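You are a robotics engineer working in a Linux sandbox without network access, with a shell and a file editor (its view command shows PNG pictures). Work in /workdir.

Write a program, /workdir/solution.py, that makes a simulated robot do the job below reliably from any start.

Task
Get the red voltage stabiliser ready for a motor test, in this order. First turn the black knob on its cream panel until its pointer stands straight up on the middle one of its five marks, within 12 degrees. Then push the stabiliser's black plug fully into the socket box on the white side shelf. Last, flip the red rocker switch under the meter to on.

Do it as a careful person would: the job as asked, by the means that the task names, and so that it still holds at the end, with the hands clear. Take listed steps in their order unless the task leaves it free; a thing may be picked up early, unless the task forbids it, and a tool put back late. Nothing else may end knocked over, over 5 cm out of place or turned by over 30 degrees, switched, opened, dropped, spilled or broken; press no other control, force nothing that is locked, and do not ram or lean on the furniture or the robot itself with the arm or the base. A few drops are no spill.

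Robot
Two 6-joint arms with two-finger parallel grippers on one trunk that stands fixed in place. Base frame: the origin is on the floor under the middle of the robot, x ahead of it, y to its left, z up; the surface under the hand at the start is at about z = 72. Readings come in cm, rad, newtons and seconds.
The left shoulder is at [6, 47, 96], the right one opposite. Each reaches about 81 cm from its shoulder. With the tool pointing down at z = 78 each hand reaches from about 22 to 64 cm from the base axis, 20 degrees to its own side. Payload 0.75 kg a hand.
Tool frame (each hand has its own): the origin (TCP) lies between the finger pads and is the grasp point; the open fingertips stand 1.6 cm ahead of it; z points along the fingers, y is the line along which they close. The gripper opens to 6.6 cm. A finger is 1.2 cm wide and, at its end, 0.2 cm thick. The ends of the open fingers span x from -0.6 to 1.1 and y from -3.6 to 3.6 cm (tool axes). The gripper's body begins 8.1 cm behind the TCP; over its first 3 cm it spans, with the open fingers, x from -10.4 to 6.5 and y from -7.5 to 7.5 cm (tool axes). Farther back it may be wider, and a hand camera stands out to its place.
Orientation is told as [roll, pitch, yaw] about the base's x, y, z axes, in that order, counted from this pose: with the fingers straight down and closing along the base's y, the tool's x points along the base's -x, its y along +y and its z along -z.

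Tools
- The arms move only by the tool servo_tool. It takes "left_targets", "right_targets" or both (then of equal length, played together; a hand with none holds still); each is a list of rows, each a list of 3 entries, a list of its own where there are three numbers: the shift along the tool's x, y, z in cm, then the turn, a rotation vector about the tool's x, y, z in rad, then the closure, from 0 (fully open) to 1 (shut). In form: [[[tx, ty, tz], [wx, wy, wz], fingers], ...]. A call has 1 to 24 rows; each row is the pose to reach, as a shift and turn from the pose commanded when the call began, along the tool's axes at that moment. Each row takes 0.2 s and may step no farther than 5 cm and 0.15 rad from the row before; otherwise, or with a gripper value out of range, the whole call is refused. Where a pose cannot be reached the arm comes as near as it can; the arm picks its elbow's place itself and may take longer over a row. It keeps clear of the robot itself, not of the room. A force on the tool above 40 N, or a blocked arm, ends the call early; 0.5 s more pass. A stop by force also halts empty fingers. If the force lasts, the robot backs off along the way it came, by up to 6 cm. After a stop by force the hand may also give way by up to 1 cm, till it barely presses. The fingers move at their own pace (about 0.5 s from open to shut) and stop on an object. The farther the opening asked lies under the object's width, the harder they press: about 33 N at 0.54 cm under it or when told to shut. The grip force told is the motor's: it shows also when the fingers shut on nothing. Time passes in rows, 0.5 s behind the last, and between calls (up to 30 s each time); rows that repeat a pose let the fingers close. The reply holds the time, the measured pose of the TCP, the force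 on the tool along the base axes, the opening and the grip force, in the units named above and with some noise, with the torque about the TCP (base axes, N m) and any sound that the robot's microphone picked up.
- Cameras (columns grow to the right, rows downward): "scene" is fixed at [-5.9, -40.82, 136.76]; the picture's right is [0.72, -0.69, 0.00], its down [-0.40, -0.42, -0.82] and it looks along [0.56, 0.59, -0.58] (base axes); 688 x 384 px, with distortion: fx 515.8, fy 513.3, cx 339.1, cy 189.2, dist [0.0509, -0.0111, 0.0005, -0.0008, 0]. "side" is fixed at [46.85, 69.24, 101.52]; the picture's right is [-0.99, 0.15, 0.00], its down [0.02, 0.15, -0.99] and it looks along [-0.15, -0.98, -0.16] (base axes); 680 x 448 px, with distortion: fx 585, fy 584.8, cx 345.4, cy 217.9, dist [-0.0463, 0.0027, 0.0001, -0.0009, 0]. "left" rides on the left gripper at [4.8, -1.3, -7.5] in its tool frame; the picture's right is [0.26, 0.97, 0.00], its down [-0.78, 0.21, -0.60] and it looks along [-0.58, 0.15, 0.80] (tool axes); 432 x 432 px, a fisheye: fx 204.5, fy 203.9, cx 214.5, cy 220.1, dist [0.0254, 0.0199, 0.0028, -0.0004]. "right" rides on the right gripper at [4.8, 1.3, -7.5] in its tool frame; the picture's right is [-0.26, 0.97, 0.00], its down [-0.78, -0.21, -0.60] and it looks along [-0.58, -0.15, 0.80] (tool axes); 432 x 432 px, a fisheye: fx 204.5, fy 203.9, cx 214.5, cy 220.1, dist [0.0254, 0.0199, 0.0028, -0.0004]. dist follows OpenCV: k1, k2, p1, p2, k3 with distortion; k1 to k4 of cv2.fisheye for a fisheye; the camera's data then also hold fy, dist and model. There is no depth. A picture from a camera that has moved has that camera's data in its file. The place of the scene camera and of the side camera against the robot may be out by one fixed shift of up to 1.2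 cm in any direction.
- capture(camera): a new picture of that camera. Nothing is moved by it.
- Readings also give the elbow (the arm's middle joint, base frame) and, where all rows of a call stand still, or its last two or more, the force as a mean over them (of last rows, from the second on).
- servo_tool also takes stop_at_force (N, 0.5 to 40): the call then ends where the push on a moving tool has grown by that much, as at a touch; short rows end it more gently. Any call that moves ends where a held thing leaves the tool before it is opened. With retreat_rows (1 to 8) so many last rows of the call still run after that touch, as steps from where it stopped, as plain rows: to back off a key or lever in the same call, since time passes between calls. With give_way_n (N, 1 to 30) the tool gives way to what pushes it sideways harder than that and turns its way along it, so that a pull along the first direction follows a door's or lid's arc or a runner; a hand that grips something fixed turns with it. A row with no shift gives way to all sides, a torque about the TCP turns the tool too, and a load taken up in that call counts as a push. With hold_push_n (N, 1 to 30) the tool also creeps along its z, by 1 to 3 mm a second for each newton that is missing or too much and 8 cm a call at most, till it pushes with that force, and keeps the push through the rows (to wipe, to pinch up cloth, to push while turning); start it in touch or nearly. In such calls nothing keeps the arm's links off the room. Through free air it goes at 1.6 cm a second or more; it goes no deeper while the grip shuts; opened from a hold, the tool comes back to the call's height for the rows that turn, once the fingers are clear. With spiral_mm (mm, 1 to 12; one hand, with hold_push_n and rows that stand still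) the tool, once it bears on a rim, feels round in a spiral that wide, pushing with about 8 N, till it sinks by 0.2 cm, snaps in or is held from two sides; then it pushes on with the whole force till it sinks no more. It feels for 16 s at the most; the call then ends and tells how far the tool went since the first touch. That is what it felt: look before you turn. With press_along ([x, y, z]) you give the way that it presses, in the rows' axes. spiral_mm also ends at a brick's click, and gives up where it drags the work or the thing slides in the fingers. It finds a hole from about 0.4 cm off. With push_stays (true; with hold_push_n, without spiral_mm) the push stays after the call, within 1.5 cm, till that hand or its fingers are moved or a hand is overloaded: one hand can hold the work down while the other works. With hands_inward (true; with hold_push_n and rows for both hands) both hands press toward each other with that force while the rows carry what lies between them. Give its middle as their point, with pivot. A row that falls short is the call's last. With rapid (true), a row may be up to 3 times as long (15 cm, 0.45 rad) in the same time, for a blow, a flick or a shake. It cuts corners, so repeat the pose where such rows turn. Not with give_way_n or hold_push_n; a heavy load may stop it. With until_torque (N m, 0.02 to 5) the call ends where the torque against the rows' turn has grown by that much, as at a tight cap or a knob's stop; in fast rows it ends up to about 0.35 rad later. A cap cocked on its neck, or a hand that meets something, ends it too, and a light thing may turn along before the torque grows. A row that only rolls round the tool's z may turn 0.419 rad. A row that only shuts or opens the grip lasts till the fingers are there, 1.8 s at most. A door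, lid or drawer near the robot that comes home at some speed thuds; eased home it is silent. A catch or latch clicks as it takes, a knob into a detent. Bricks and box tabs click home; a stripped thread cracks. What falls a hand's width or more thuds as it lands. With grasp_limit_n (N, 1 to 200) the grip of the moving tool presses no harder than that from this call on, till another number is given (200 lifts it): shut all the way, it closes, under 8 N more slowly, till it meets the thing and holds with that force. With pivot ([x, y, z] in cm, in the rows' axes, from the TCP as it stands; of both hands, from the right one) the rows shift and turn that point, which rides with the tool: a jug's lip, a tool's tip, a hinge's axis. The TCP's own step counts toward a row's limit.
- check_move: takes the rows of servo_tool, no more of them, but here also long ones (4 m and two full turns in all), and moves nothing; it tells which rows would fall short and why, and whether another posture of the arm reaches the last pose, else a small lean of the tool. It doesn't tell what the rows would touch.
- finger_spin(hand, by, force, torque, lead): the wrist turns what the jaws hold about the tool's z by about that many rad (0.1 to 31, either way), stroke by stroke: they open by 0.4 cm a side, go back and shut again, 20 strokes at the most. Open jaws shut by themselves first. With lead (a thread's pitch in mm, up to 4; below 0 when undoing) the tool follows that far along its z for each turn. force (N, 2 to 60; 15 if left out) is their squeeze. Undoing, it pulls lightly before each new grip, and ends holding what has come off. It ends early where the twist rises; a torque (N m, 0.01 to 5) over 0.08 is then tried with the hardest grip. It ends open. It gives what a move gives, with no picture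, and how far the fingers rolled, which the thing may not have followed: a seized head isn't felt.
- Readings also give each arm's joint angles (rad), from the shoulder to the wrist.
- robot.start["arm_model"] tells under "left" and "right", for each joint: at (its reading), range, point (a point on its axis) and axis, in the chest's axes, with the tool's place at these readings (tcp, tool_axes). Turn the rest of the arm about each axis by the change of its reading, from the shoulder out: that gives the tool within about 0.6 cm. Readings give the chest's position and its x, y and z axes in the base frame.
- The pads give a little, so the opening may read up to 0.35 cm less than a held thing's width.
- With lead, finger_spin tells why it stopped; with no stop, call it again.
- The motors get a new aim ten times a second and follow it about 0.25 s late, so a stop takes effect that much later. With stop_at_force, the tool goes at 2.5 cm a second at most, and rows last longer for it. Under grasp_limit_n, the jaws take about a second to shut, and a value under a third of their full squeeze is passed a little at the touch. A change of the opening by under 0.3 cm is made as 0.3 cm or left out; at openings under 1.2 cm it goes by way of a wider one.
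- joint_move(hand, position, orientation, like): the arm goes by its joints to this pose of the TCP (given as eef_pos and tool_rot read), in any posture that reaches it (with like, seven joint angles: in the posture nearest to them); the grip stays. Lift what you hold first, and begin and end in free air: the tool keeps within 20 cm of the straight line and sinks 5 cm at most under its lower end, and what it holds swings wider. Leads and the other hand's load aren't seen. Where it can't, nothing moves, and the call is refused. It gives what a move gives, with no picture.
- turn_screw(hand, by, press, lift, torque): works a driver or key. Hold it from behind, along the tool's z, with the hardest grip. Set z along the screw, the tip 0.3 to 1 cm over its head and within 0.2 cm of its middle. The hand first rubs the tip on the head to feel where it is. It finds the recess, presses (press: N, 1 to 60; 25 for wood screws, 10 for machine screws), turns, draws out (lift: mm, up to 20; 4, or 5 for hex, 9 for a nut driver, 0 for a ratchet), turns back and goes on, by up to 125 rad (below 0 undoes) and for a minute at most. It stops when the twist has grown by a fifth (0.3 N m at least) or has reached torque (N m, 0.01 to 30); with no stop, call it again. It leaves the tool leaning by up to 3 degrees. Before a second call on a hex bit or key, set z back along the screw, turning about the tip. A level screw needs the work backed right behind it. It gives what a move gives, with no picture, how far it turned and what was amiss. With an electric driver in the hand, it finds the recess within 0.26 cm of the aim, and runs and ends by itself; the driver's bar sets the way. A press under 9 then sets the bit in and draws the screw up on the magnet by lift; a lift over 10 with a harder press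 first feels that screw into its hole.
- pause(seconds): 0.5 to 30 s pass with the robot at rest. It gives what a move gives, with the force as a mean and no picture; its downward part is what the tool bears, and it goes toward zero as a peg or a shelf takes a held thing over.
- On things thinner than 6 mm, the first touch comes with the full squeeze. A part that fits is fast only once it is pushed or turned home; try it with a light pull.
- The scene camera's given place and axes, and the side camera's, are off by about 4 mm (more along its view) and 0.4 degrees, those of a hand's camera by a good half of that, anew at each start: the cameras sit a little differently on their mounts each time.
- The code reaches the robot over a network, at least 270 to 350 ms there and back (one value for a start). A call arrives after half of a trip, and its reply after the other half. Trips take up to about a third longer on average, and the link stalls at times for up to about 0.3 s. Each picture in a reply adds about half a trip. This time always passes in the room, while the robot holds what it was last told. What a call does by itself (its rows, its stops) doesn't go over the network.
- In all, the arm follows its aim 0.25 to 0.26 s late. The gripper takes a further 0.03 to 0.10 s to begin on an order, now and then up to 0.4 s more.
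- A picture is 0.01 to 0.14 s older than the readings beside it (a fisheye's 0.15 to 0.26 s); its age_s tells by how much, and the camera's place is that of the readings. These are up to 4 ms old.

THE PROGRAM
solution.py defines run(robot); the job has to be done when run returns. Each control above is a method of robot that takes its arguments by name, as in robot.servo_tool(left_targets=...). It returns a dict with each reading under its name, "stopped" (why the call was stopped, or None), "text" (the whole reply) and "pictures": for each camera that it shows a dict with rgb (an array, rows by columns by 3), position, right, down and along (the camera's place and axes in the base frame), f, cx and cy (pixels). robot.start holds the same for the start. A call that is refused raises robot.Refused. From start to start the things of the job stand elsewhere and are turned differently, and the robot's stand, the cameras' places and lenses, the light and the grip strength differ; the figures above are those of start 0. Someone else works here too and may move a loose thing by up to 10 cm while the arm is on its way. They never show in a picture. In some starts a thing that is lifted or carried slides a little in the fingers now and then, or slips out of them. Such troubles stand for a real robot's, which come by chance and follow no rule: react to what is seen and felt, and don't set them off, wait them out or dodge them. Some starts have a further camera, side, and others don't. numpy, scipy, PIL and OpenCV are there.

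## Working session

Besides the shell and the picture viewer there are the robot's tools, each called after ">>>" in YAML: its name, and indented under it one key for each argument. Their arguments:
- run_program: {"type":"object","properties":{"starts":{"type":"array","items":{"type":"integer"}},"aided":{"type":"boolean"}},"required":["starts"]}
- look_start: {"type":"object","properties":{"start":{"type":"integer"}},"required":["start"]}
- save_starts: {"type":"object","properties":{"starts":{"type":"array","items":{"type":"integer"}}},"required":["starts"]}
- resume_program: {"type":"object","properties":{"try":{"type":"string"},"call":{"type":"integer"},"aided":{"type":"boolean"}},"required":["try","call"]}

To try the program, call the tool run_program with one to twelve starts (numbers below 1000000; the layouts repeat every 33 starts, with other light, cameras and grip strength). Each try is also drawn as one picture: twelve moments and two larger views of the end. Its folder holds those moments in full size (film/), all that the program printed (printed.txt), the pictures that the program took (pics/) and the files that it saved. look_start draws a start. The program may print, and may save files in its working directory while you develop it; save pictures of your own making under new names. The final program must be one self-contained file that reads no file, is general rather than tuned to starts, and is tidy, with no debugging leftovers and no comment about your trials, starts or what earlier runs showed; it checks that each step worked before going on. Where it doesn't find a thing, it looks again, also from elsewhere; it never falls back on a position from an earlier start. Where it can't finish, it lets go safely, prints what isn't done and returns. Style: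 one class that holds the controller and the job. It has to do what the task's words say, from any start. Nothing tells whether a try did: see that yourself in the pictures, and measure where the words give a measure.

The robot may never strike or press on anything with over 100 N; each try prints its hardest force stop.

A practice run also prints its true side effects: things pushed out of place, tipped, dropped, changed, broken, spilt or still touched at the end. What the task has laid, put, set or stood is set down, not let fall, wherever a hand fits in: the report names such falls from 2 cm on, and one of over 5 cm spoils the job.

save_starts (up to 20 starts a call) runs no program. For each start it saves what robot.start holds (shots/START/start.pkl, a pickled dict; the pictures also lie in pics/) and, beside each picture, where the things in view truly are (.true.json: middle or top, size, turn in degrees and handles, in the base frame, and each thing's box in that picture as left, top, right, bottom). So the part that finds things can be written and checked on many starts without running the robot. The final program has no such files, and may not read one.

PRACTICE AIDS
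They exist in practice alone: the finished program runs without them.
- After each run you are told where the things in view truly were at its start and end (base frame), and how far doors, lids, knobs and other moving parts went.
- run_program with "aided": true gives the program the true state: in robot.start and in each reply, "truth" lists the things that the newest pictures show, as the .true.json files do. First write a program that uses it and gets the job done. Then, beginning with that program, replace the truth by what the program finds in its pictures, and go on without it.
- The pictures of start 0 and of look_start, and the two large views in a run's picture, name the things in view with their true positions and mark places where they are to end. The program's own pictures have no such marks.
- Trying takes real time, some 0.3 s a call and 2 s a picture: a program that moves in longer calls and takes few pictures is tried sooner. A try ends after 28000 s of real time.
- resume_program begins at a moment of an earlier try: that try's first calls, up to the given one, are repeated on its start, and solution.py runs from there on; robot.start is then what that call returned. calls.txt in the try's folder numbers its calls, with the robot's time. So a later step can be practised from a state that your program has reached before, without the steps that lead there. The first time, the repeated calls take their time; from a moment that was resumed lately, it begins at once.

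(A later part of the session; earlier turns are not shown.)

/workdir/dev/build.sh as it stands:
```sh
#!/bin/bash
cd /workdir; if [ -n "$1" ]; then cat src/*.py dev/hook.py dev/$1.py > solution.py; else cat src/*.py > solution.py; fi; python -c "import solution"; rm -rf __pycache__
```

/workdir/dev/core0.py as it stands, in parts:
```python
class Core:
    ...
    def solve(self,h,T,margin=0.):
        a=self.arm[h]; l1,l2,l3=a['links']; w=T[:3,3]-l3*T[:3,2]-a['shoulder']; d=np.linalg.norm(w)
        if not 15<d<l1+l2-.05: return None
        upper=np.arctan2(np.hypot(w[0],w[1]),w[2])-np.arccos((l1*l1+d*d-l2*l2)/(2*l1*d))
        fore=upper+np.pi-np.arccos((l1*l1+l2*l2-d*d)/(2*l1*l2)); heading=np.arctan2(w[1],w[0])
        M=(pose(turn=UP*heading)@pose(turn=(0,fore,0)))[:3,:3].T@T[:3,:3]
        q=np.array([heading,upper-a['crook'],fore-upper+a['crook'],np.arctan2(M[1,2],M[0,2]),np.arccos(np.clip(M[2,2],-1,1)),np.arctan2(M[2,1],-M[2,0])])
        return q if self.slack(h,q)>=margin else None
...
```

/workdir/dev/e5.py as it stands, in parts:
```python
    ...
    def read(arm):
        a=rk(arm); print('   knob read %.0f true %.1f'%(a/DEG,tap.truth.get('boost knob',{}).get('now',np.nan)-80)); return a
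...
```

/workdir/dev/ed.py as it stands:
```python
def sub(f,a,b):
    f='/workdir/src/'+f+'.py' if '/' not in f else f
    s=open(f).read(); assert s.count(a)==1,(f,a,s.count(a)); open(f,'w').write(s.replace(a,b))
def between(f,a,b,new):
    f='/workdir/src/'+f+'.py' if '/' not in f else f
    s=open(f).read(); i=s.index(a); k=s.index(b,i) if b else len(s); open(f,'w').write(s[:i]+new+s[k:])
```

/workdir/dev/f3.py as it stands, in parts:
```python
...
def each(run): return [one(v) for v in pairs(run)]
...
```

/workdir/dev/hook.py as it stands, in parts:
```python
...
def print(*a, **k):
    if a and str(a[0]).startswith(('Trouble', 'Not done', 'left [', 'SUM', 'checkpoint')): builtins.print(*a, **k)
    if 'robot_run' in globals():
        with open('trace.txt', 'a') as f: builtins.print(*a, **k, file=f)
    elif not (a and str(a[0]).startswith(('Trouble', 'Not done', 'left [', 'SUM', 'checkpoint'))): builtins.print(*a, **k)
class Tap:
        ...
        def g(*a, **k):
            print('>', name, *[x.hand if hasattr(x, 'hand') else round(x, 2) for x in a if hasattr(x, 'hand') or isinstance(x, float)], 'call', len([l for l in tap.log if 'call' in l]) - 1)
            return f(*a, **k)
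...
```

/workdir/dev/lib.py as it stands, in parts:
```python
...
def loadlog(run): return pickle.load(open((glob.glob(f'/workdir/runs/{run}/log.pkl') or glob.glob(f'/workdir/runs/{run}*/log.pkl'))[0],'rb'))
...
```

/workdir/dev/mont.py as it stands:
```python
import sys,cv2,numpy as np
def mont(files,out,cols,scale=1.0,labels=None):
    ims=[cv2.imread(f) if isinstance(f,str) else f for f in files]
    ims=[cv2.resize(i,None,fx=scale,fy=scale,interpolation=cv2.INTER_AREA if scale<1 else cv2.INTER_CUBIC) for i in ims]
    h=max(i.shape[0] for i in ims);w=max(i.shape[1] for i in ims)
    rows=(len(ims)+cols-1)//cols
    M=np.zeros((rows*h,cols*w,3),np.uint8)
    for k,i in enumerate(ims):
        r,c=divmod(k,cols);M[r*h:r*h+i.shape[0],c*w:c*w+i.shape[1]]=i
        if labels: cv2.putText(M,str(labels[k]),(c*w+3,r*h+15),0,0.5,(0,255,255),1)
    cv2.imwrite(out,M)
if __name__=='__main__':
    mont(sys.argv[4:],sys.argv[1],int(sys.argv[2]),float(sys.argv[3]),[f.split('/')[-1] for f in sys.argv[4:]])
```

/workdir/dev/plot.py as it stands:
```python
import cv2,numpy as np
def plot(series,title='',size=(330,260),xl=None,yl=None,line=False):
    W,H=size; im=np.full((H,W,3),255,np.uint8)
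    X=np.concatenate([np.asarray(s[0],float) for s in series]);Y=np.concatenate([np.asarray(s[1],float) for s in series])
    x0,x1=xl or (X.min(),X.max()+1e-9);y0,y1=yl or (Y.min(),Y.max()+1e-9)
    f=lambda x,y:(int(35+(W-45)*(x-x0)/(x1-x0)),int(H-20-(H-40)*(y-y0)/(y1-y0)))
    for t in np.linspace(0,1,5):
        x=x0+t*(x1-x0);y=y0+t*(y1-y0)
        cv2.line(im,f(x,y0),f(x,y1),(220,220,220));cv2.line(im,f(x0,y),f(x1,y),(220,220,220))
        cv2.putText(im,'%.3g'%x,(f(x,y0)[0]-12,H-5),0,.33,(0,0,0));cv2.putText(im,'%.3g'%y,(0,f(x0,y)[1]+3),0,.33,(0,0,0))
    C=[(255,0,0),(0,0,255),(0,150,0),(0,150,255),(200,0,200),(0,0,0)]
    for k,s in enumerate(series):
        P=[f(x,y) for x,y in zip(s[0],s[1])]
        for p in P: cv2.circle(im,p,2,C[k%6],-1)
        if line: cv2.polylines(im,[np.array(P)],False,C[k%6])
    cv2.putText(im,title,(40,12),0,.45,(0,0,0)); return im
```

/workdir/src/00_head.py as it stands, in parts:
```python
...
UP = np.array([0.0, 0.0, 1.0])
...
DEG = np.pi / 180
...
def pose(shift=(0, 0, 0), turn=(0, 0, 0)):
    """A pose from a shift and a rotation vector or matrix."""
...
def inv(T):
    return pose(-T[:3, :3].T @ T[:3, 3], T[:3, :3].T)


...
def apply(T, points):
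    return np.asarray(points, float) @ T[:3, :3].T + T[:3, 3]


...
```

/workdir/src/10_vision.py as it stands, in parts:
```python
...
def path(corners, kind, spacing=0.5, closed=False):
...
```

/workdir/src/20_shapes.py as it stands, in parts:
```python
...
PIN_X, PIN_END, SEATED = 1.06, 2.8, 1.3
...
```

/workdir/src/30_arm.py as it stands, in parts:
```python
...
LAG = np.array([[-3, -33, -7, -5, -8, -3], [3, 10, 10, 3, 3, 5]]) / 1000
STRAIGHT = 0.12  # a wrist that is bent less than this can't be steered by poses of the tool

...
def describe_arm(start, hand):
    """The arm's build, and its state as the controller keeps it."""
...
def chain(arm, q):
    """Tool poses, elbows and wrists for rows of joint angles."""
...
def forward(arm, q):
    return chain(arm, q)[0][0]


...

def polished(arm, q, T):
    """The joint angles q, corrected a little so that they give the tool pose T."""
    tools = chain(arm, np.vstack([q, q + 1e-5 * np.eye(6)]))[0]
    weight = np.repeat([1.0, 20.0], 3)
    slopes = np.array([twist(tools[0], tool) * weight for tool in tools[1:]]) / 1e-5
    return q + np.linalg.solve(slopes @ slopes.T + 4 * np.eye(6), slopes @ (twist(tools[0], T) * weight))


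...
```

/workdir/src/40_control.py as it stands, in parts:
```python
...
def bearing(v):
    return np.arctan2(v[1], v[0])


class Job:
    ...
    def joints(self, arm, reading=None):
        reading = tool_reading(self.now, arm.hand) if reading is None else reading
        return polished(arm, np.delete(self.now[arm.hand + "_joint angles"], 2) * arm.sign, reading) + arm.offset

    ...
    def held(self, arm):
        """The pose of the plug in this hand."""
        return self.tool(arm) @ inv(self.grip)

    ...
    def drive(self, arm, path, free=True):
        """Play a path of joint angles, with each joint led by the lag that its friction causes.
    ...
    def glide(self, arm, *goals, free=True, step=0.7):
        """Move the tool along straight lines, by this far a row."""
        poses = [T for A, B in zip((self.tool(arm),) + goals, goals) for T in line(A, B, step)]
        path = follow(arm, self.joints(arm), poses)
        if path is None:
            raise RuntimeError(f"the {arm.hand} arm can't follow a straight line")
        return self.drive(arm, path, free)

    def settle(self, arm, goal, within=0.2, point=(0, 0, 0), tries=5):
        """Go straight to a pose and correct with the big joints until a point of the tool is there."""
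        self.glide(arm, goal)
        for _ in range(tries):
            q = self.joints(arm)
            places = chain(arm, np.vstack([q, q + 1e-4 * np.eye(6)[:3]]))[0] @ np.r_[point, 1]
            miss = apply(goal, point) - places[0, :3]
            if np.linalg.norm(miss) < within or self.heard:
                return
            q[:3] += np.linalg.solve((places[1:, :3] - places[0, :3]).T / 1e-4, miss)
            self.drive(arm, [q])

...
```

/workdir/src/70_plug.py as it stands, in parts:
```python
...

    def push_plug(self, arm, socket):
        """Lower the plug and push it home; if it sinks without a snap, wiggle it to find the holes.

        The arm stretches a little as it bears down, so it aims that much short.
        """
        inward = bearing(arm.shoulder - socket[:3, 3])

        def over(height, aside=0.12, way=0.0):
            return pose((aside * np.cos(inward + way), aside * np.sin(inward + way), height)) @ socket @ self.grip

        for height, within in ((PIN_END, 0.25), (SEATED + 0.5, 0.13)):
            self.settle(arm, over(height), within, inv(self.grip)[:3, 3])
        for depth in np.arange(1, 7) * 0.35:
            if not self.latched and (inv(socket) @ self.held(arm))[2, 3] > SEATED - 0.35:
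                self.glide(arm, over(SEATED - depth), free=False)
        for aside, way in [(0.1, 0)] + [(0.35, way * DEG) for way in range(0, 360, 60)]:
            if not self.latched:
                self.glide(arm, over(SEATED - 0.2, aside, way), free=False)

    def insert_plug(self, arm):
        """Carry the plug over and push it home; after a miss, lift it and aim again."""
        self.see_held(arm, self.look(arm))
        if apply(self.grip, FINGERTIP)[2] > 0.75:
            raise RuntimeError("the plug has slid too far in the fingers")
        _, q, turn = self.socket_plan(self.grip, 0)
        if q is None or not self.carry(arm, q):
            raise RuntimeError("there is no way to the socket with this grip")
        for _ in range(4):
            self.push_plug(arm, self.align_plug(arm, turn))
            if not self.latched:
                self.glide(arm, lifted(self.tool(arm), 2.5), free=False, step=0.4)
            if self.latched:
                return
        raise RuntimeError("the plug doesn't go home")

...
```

View /workdir/dev/m.png

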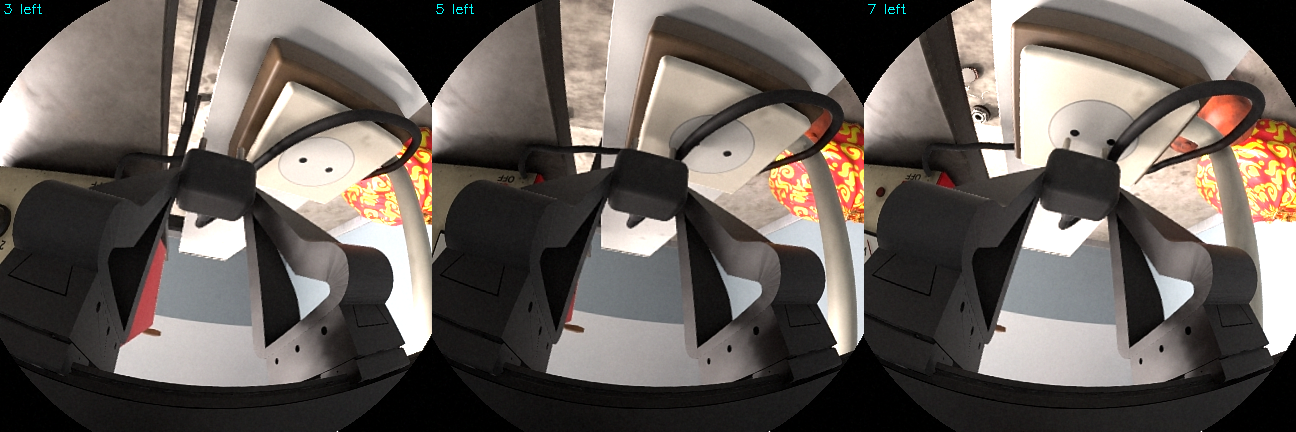

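```bash
cd /workdir; cat > dev/g4.py <<'E'
exec(open('dev/lib.py').read())
for d in sorted(glob.glob('runs/0[2-9][0-9]_start*')):
    name=os.path.basename(d)
    if not any(name.startswith(p) for p in sys.argv[1:]): continue
    try: L=loadlog(name)
    except: continue
    t=open(d+('/trace.txt' if os.path.exists(d+'/trace.txt') else '/printed.txt')).read(); calls=[int(x) for x in re.findall(r'> push_plug left call (\d+)',t)]
    if not calls: continue
    end=L[-1]; arm=describe_arm(L[0]['rep'],'left'); mount=end['mount'][0]; k=-1; out=[]; first=None
    for l in L:
        if l.get('fit')=='plug_shape' and l['spread'][0]==0.15:
            grip=inv(l['T'])@l['place']@inv(mount)
            first=first if first is not None else grip
        if l.get('fit')=='socket_shape': S=l['T']
        if 'call' not in l: continue
        k+=1
        if l['call']!='capture' and 'left_grasp_force' in l['rep']: gf=l['rep']['left_grasp_force']
        if k-1 in calls[:2]:
            def d(g):
                s=np.sign(g[1,2]); p=apply(g,(0.33,0,0.7)); return 'y%+.2f z%.2f t%.0f'%(p[1]*s,p[2],np.arccos(-g[2,2])/DEG)
            if not out: out.append('gf%.0f R%.0f side%+d [%s]'%(gf,np.linalg.norm((S[:3,3]-arm.shoulder)[:2]),np.sign(grip[1,2]),d(first)))
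            out.append(d(grip))
    print(name[:3],name[9:].ljust(4),len(calls),' | '.join(out))
E
python dev/g4.py 023 024 025 026 027 029 030; python dev/p4.py 029 030 | cut -c1-220
```

```text
023 42   3 gf33 R66 side+1 [y+0.22 z1.41 t31] | y-0.08 z2.02 t40 | y-0.25 z0.44 t37
023 43   1 gf33 R61 side-1 [y-0.03 z0.43 t35] | y-0.11 z0.54 t38
023 44   1 gf30 R60 side-1 [y-0.06 z0.55 t36] | y-0.06 z0.55 t39
023 45   2 gf22 R61 side+1 [y+0.07 z0.39 t35] | y+0.02 z0.53 t42 | y+0.03 z0.53 t42
023 47   4 gf30 R61 side+1 [y+0.11 z0.55 t39] | y-0.08 z1.02 t42 | y-0.01 z0.79 t45
023 49   4 gf31 R61 side+1 [y+0.06 z0.46 t35] | y+0.07 z0.50 t36 | y+0.10 z0.48 t37
023 51   1 gf33 R61 side-1 [y+0.12 z0.32 t37] | y-0.01 z0.41 t37
023 52   1 gf24 R49 side+1 [y+0.25 z0.27 t36] | y+0.14 z0.34 t39
023 53   1 gf33 R61 side-1 [y-0.10 z0.26 t39] | y-0.22 z0.45 t42
023 54   2 gf27 R66 side-1 [y-0.08 z0.30 t39] | y-0.11 z0.33 t39 | y-0.14 z0.35 t38
024 29   1 gf34 R60 side+1 [y-0.09 z0.42 t39] | y-0.10 z0.48 t38
024 45   2 gf22 R61 side+1 [y+0.16 z0.53 t36] | y+0.11 z0.59 t37 | y+0.05 z0.58 t39
024 49   1 gf31 R61 side+1 [y+0.13 z0.45 t35] | y+0.05 z0.53 t36
024 54   2 gf27 R66 side-1 [y-0.00 z0.30 t38] | y-0.06 z0.37 t36 | y-0.09 z0.41 t36
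024 7    2 gf33 R61 side+1 [y-0.01 z0.24 t35] | y+0.02 z0.26 t36 | y-0.03 z0.31 t34
025 55   2 gf32 R62 side-1 [y-0.08 z0.42 t38] | y-0.18 z0.50 t39 | y-0.17 z0.49 t38
025 57   1 gf33 R66 side+1 [y-0.11 z0.41 t40] | y-0.05 z0.42 t40
025 58   1 gf33 R65 side+1 [y+0.08 z0.41 t42] | y+0.20 z0.41 t43
025 59   2 gf33 R61 side+1 [y+0.07 z0.34 t36] | y+0.00 z0.41 t36 | y-0.02 z0.42 t36
026 60   1 gf28 R66 side-1 [y+0.13 z0.42 t39] | y+0.02 z0.43 t36
026 61   1 gf34 R60 side-1 [y+0.03 z0.38 t35] | y-0.22 z0.58 t35
026 63   1 gf24 R60 side+1 [y-0.07 z0.29 t35] | y+0.05 z0.50 t31
027 19   1 gf32 R48 side+1 [y+0.21 z0.35 t38] | y+0.03 z0.39 t39
027 2    1 gf25 R48 side-1 [y+0.10 z0.41 t36] | y+0.02 z0.37 t43
027 23   1 gf33 R60 side-1 [y+0.09 z0.49 t36] | y-0.09 z0.46 t35
027 31   1 gf32 R60 side-1 [y+0.28 z0.27 t31] | y+0.22 z0.36 t35
029 88   1 gf24 R62 side-1 [y+0.05 z0.35 t39] | y-0.08 z0.45 t40
029 90   1 gf26 R66 side+1 [y-0.01 z0.37 t41] | y-0.09 z0.45 t37
029 91   1 gf29 R65 side+1 [y+0.07 z0.45 t39] | y+0.12 z0.53 t44
029 92   1 gf32 R61 side+1 [y+0.18 z0.41 t35] | y+0.14 z0.45 t36
029 93   1 gf33 R66 side-1 [y+0.23 z0.39 t35] | y+0.21 z0.39 t36
029 94   1 gf33 R60 side-1 [y+0.08 z0.33 t35] | y-0.05 z0.44 t36
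029 96   1 gf25 R60 side-1 [y-0.10 z0.38 t31] | y-0.21 z0.49 t30
029 97   1 gf31 R60 side-1 [y+0.57 z0.22 t40] | y+0.58 z0.27 t36
029 98   1 gf33 R61 side-1 [y+0.12 z0.34 t34] | y+0.07 z0.38 t35
030 100  1 gf33 R60 side+1 [y+0.05 z0.38 t35] | y+0.03 z0.43 t36
030 101  1 gf33 R48 side-1 [y+0.09 z0.22 t37] | y-0.01 z0.29 t38
030 102  4 gf25 R67 side-1 [y+0.38 z0.33 t40] | y+0.38 z0.40 t44 | y+0.55 z0.26 t51
030 105  1 gf29 R62 side+1 [y+0.23 z0.54 t43] | y+0.15 z0.62 t42
030 114  1 gf27 R61 side-1 [y+0.01 z0.36 t35] | y-0.13 z0.47 t35
030 116  1 gf29 R27 side+1 [y+0.42 z0.03 t33] | y+0.36 z0.11 t30
030 122  1 gf33 R60 side+1 [y+0.12 z0.53 t40] | y+0.14 z0.56 t39
030 128  1 gf33 R60 side+1 [y+0.07 z0.51 t37] | y+0.12 z0.47 t40
030 129  1 gf26 R60 side+1 [y-0.09 z0.49 t35] | y-0.20 z0.63 t33
030 131  4 gf29 R61 side-1 [y+0.22 z0.16 t31] | y+0.11 z0.26 t32 | y+0.12 z0.15 t34
029 88 R62 gf22 +0.03 +0.05 1.82 F-15,8|-0.16 +0.01 1.82 F+19,-11|+0.05 -0.02 1.37 F-16,9|+0.15 -0.02 1.33 F-22,14|+0.20 -0.00 1.30 F-14,15|+0.31 -0.04 1.18 F-24,20 SNAP
029 90 R66 gf26 -0.18 -0.13 1.65 F-18,6|-0.15 -0.10 1.70 F-12,0|-0.17 -0.15 1.69 F-1,0|-0.15 -0.05 1.73 F-13,0|+0.01 +0.00 1.39 F+3,6|+0.05 +0.02 1.36 F-14,11|+0.11 +0.05 1.32 F-18,14|+0.22 +0.03 1.29 F-28,20 SNAP
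029 91 R65 gf29 -0.22 -0.07 1.79 F-14,7|-0.13 -0.19 1.76 F-13,6|-0.14 -0.04 1.72 F+2,-4|-0.13 -0.09 1.76 F+4,-10|+0.02 -0.04 1.39 F-19,10|+0.09 -0.02 1.31 F-2,10|+0.18 -0.03 1.27 F-25,17|+0.21 -0.05 1.18 F-12,4 SNAP STOP
029 92 R61 gf33 +0.09 -0.24 1.98 F-14,6|+0.03 -0.07 1.96 F+9,-3|-0.12 -0.09 1.84 F+11,-3|+0.04 -0.12 1.45 F-2,5|+0.00 -0.04 0.83 F-16,6|-0.14 -0.22 1.00 F+13,-11|-0.19 -0.01 1.32 F+19,-9 SNAP
029 93 R66 gf33 +0.02 -0.10 2.01 F-3,4|-0.22 -0.14 1.78 F+14,-3|-0.09 -0.28 1.82 F-15,4|-0.12 -0.19 1.80 F+1,-1|-0.11 -0.09 1.81 F+1,-2|+0.10 -0.06 1.33 F-25,7|+0.16 -0.04 1.28 F-10,12|+0.20 -0.04 1.26 F-16,13
029 94 R60 gf33 -0.17 +0.04 1.58 F-16,7|-0.12 -0.05 1.72 F+16,-11|+0.08 +0.00 1.32 F+4,5|+0.11 -0.01 1.29 F-11,12|+0.21 -0.04 1.21 F-27,18|+0.24 -0.07 1.15 F-16,24 SNAP
029 96 R60 gf26 -0.22 -0.18 1.64 F-10,4|-0.15 -0.08 1.68 F+8,-3|+0.04 -0.08 1.31 F+4,6|+0.08 -0.07 1.22 F-15,10|+0.20 -0.10 1.17 F-10,14|+0.25 -0.10 1.14 F-20,17|+0.27 -0.08 1.05 F-24,22 SNAP
029 97 R60 gf31 +0.07 -0.24 1.99 F-9,6|-0.04 -0.10 1.90 F+10,-1|-0.14 -0.06 1.83 F-7,0|+0.00 -0.57 1.06 F-14,6|+0.03 -0.43 0.91 F-5,7|-0.09 -0.09 1.16 F+13,-10 SNAP
029 98 R61 gf32 -0.21 +0.01 1.86 F-8,5|+0.10 -0.01 1.36 F-7,9|+0.14 +0.01 1.32 F-8,11|+0.22 +0.00 1.26 F-26,15|+0.26 +0.02 1.17 F-22,20 SNAP
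030 100 R60 gf33 -0.00 +0.02 1.92 F-11,7|-0.00 +0.00 1.45 F-12,13|+0.03 +0.01 1.40 F-23,18|+0.12 -0.01 1.35 F-26,21 SNAP
030 101 R48 gf32 +0.19 -0.15 1.96 F-6,6|-0.15 +0.03 1.75 F+8,-2|+0.06 +0.01 1.34 F-14,13|+0.12 +0.01 1.30 F-14,16|+0.13 +0.04 1.18 F-24,27 SNAP
030 102 R67 gf25 -0.06 +0.02 1.76 F-18,7|+0.01 +0.00 1.41 F-17,11|+0.11 +0.01 1.34 F-24,17|+0.17 +0.00 1.30 F-28,19|+0.23 -0.07 0.74 F-9,3 STOP|-0.13 -0.06 1.57 F+19,-12|-0.76 +0.07 0.79 F+2,1|-0.24 -0.21 1.32 F-17,8
030 102 R67 gf25 -0.13 -0.06 1.70 F-12,11|+0.08 -0.05 2.26 F-2,6|-0.31 -0.02 1.60 F+6,0|+0.08 +0.04 2.03 F-5,5|+0.07 +0.06 2.00 F+6,-3|+0.09 -0.01 1.33 F-26,20|+0.20 +0.01 1.23 F-24,22|+0.27 -0.05 1.13 F-24,22
030 102 R67 gf24 -0.22 -0.01 2.39 F-8,7|-0.06 -0.17 1.78 F-16,8|-0.02 +0.01 1.35 F-15,11|+0.05 -0.01 1.28 F-29,18|+0.18 +0.03 1.19 F-31,18|+0.29 -0.01 1.06 F-29,20|+0.35 -0.07 0.86 F-15,11|+0.23 -0.05 1.43 F+15,-13
030 102 R67 gf25 +0.14 +0.08 2.02 F-13,9|-0.07 -0.06 1.79 F+14,-11|+0.20 -0.06 1.26 F-15,11|+0.18 -0.06 1.26 F+11,4|+0.25 -0.05 1.25 F-17,13|+0.38 -0.02 1.22 F-16,14|+0.57 -0.02 1.22 F-18,18|+0.61 -0.02 1.20 F-15,17
030 105 R62 gf28 -0.05 +0.04 1.76 F-11,8|+0.08 +0.01 1.37 F-25,17|+0.11 +0.01 1.34 F-7,14|+0.17 -0.01 1.28 F-20,22 SNAP
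030 114 R61 gf27 -0.11 -0.00 1.91 F-15,6|+0.05 +0.01 1.38 F-19,11|+0.16 +0.03 1.32 F-27,15|+0.21 +0.04 1.28 F-22,17|+0.29 -0.00 1.23 F-17,22 SNAP
030 116 R27 gf29 -0.32 -0.13 1.77 F-6,7|-0.22 -0.08 1.77 F-1,-10|-0.03 -0.15 1.86 F+7,-5|-0.29 -0.12 1.83 F+9,-5|-0.23 -0.09 1.87 F+0,-4|-0.14 -0.10 1.84 F-3,3|-0.32 -0.06 1.06 F-11,21|-0.32 -0.07 1.13 F-4,-9
030 122 R60 gf33 +0.16 +0.22 2.03 F-12,8|+0.04 +0.13 1.87 F+1,5|-0.18 +0.02 1.66 F+10,-5|+0.00 +0.04 1.88 F-4,2|+0.15 -0.04 1.34 F-19,15|+0.22 -0.05 1.31 F-10,16|+0.31 -0.08 1.25 F-15,19|+0.30 -0.03 1.18 F-4,4 SNAP STOP
030 128 R60 gf33 -0.05 +0.02 1.82 F-8,8|+0.12 -0.05 1.37 F-8,9|+0.17 -0.07 1.31 F-10,12|+0.29 -0.08 1.25 F-16,18|+0.29 -0.08 1.15 F-18,20 SNAP
030 129 R60 gf26 +0.00 -0.16 1.97 F-14,6|+0.06 -0.10 1.99 F+0,5|-0.04 -0.06 1.89 F+7,-3|+0.15 -0.11 1.27 F-9,6|+0.23 -0.07 1.25 F-6,9|+0.30 -0.05 1.23 F-11,15|+0.34 -0.07 1.15 F-31,19 SNAP
030 131 R61 gf29 -0.04 -0.15 1.96 F+1,7|-0.15 -0.10 1.90 F+10,-2|+0.10 -0.28 1.63 F-15,11|+0.20 -0.44 1.46 F-5,13|+0.33 -0.82 1.36 F-9,14|+0.43 -0.97 1.16 F-3,14|+0.54 -0.89 1.08 F-4,17|+0.59 -0.77 0.84 F-2,15
030 131 R61 gf29 -0.16 -0.02 1.97 F+2,6|+0.09 -0.08 1.97 F-17,7|-0.15 -0.07 2.07 F+20,-9|-0.12 -0.10 2.07 F-6,6|-0.16 -0.08 1.84 F-13,8|+0.08 -0.03 1.50 F-17,11|+0.15 -0.01 1.36 F-22,16|+0.21 -0.02 1.33 F-28,21
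030 131 R61 gf29 +0.20 +0.03 2.25 F-14,8|+0.06 -0.05 2.01 F+0,5|-0.09 -0.01 1.87 F+8,-5|+0.19 -0.06 1.60 F-14,10|+0.27 -0.45 1.48 F-16,12|+0.40 -0.51 1.37 F-1,10|+0.45 -0.61 1.23 F-12,14|+0.56 -0.59 1.08 F-9,15
030 131 R61 gf29 +0.19 +0.02 2.09 F-15,7|-0.05 -0.11 1.88 F+17,-4|+0.36 -0.37 1.67 F-16,8|+0.32 -0.47 1.36 F+0,7|+0.34 -0.50 1.21 F+1,10|+0.41 -0.46 1.20 F-4,15|+0.59 -0.41 1.18 F-18,17|+0.64 -0.38 1.16 F-22,20
```

```bash
cd /workdir; cp -r src dev/src_030; python - <<'E'
exec(open('dev/ed.py').read())
sub('src/30_arm.py','''STRAIGHT = 0.12''','''STIFFNESS = np.array([43, 265, 227, 10, 37, 10]) * 100  # N cm per rad
STRAIGHT = 0.12''')
sub('src/30_arm.py','''def polished(arm, q, T):''','''def point_slopes(arm, q, point):
    """How a point of the tool moves with each joint, a row for each."""
    places = (chain(arm, np.vstack([q, q + 1e-4 * np.eye(6)]))[0] @ np.r_[point, 1])[:, :3]
    return (places[1:] - places[0]) / 1e-4


def polished(arm, q, T):''')
sub('src/40_control.py','''            places = chain(arm, np.vstack([q, q + 1e-4 * np.eye(6)[:3]]))[0] @ np.r_[point, 1]
            miss = apply(goal, point) - places[0, :3]
''','''            miss = apply(goal, point) - apply(forward(arm, q), point)
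''')
sub('src/40_control.py','''np.linalg.solve((places[1:, :3] - places[0, :3]).T / 1e-4, miss)''','''np.linalg.solve(point_slopes(arm, q, point)[:3].T, miss)''')
between('src/70_plug.py','    def push_plug(','    def insert_plug(','''    def push_plug(self, arm, socket):
        """Lower the plug and push it home; if it sinks without a snap, wiggle it to find the holes.

        The soft joints are led by just as much as makes the push a straight one.
        """
        inward, middle = bearing(arm.shoulder - socket[:3, 3]), inv(self.grip)[:3, 3]

        def over(height, aside=0.12, way=0.0):
            return pose((aside * np.cos(inward + way), aside * np.sin(inward + way), height)) @ socket @ self.grip

        for height, within in ((PIN_END, 0.25), (SEATED + 0.5, 0.13)):
            self.settle(arm, over(height), within, middle)
        q = polished(arm, self.joints(arm), over(SEATED - 0.3))
        for force in range(0, 25, 3):
            if not self.latched and (inv(socket) @ self.held(arm))[2, 3] > SEATED - 0.35:
                self.drive(arm, [q - point_slopes(arm, q, middle) @ UP * force / STIFFNESS], free=False)
        for aside, way in [(0.1, 0)] + [(0.35, way * DEG) for way in range(0, 360, 60)]:
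            if not self.latched:
                self.glide(arm, over(SEATED - 0.2, aside, way), free=False)

''')
E
cat dev/ed.py; grep -n "def push_plug" -A26 src/70_plug.py; dev/build.sh w2
```

```text
def sub(f,a,b):
    f='/workdir/src/'+f+'.py' if '/' not in f else f
    s=open(f).read(); assert s.count(a)==1,(f,a,s.count(a)); open(f,'w').write(s.replace(a,b))
def between(f,a,b,new):
    f='/workdir/src/'+f+'.py' if '/' not in f else f
    s=open(f).read(); i=s.index(a); k=s.index(b,i) if b else len(s); open(f,'w').write(s[:i]+new+s[k:])
163:    def push_plug(self, arm, socket):
164-        """Lower the plug and push it home; if it sinks without a snap, wiggle it to find the holes.
165-
166-        The soft joints are led by just as much as makes the push a straight one.
167-        """
168-        inward, middle = bearing(arm.shoulder - socket[:3, 3]), inv(self.grip)[:3, 3]
169-
170-        def over(height, aside=0.12, way=0.0):
171-            return pose((aside * np.cos(inward + way), aside * np.sin(inward + way), height)) @ socket @ self.grip
172-
173-        for height, within in ((PIN_END, 0.25), (SEATED + 0.5, 0.13)):
174-            self.settle(arm, over(height), within, middle)
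175-        q = polished(arm, self.joints(arm), over(SEATED - 0.3))
176-        for force in range(0, 25, 3):
177-            if not self.latched and (inv(socket) @ self.held(arm))[2, 3] > SEATED - 0.35:
178-                self.drive(arm, [q - point_slopes(arm, q, middle) @ UP * force / STIFFNESS], free=False)
179-        for aside, way in [(0.1, 0)] + [(0.35, way * DEG) for way in range(0, 360, 60)]:
180-            if not self.latched:
181-                self.glide(arm, over(SEATED - 0.2, aside, way), free=False)
182-
183-    def insert_plug(self, arm):
184-        """Carry the plug over and push it home; after a miss, lift it and aim again."""
185-        self.see_held(arm, self.look(arm))
186-        if apply(self.grip, FINGERTIP)[2] > 0.75:
187-            raise RuntimeError("the plug has slid too far in the fingers")
188-        _, q, turn = self.socket_plan(self.grip, 0)
189-        if q is None or not self.carry(arm, q):
```

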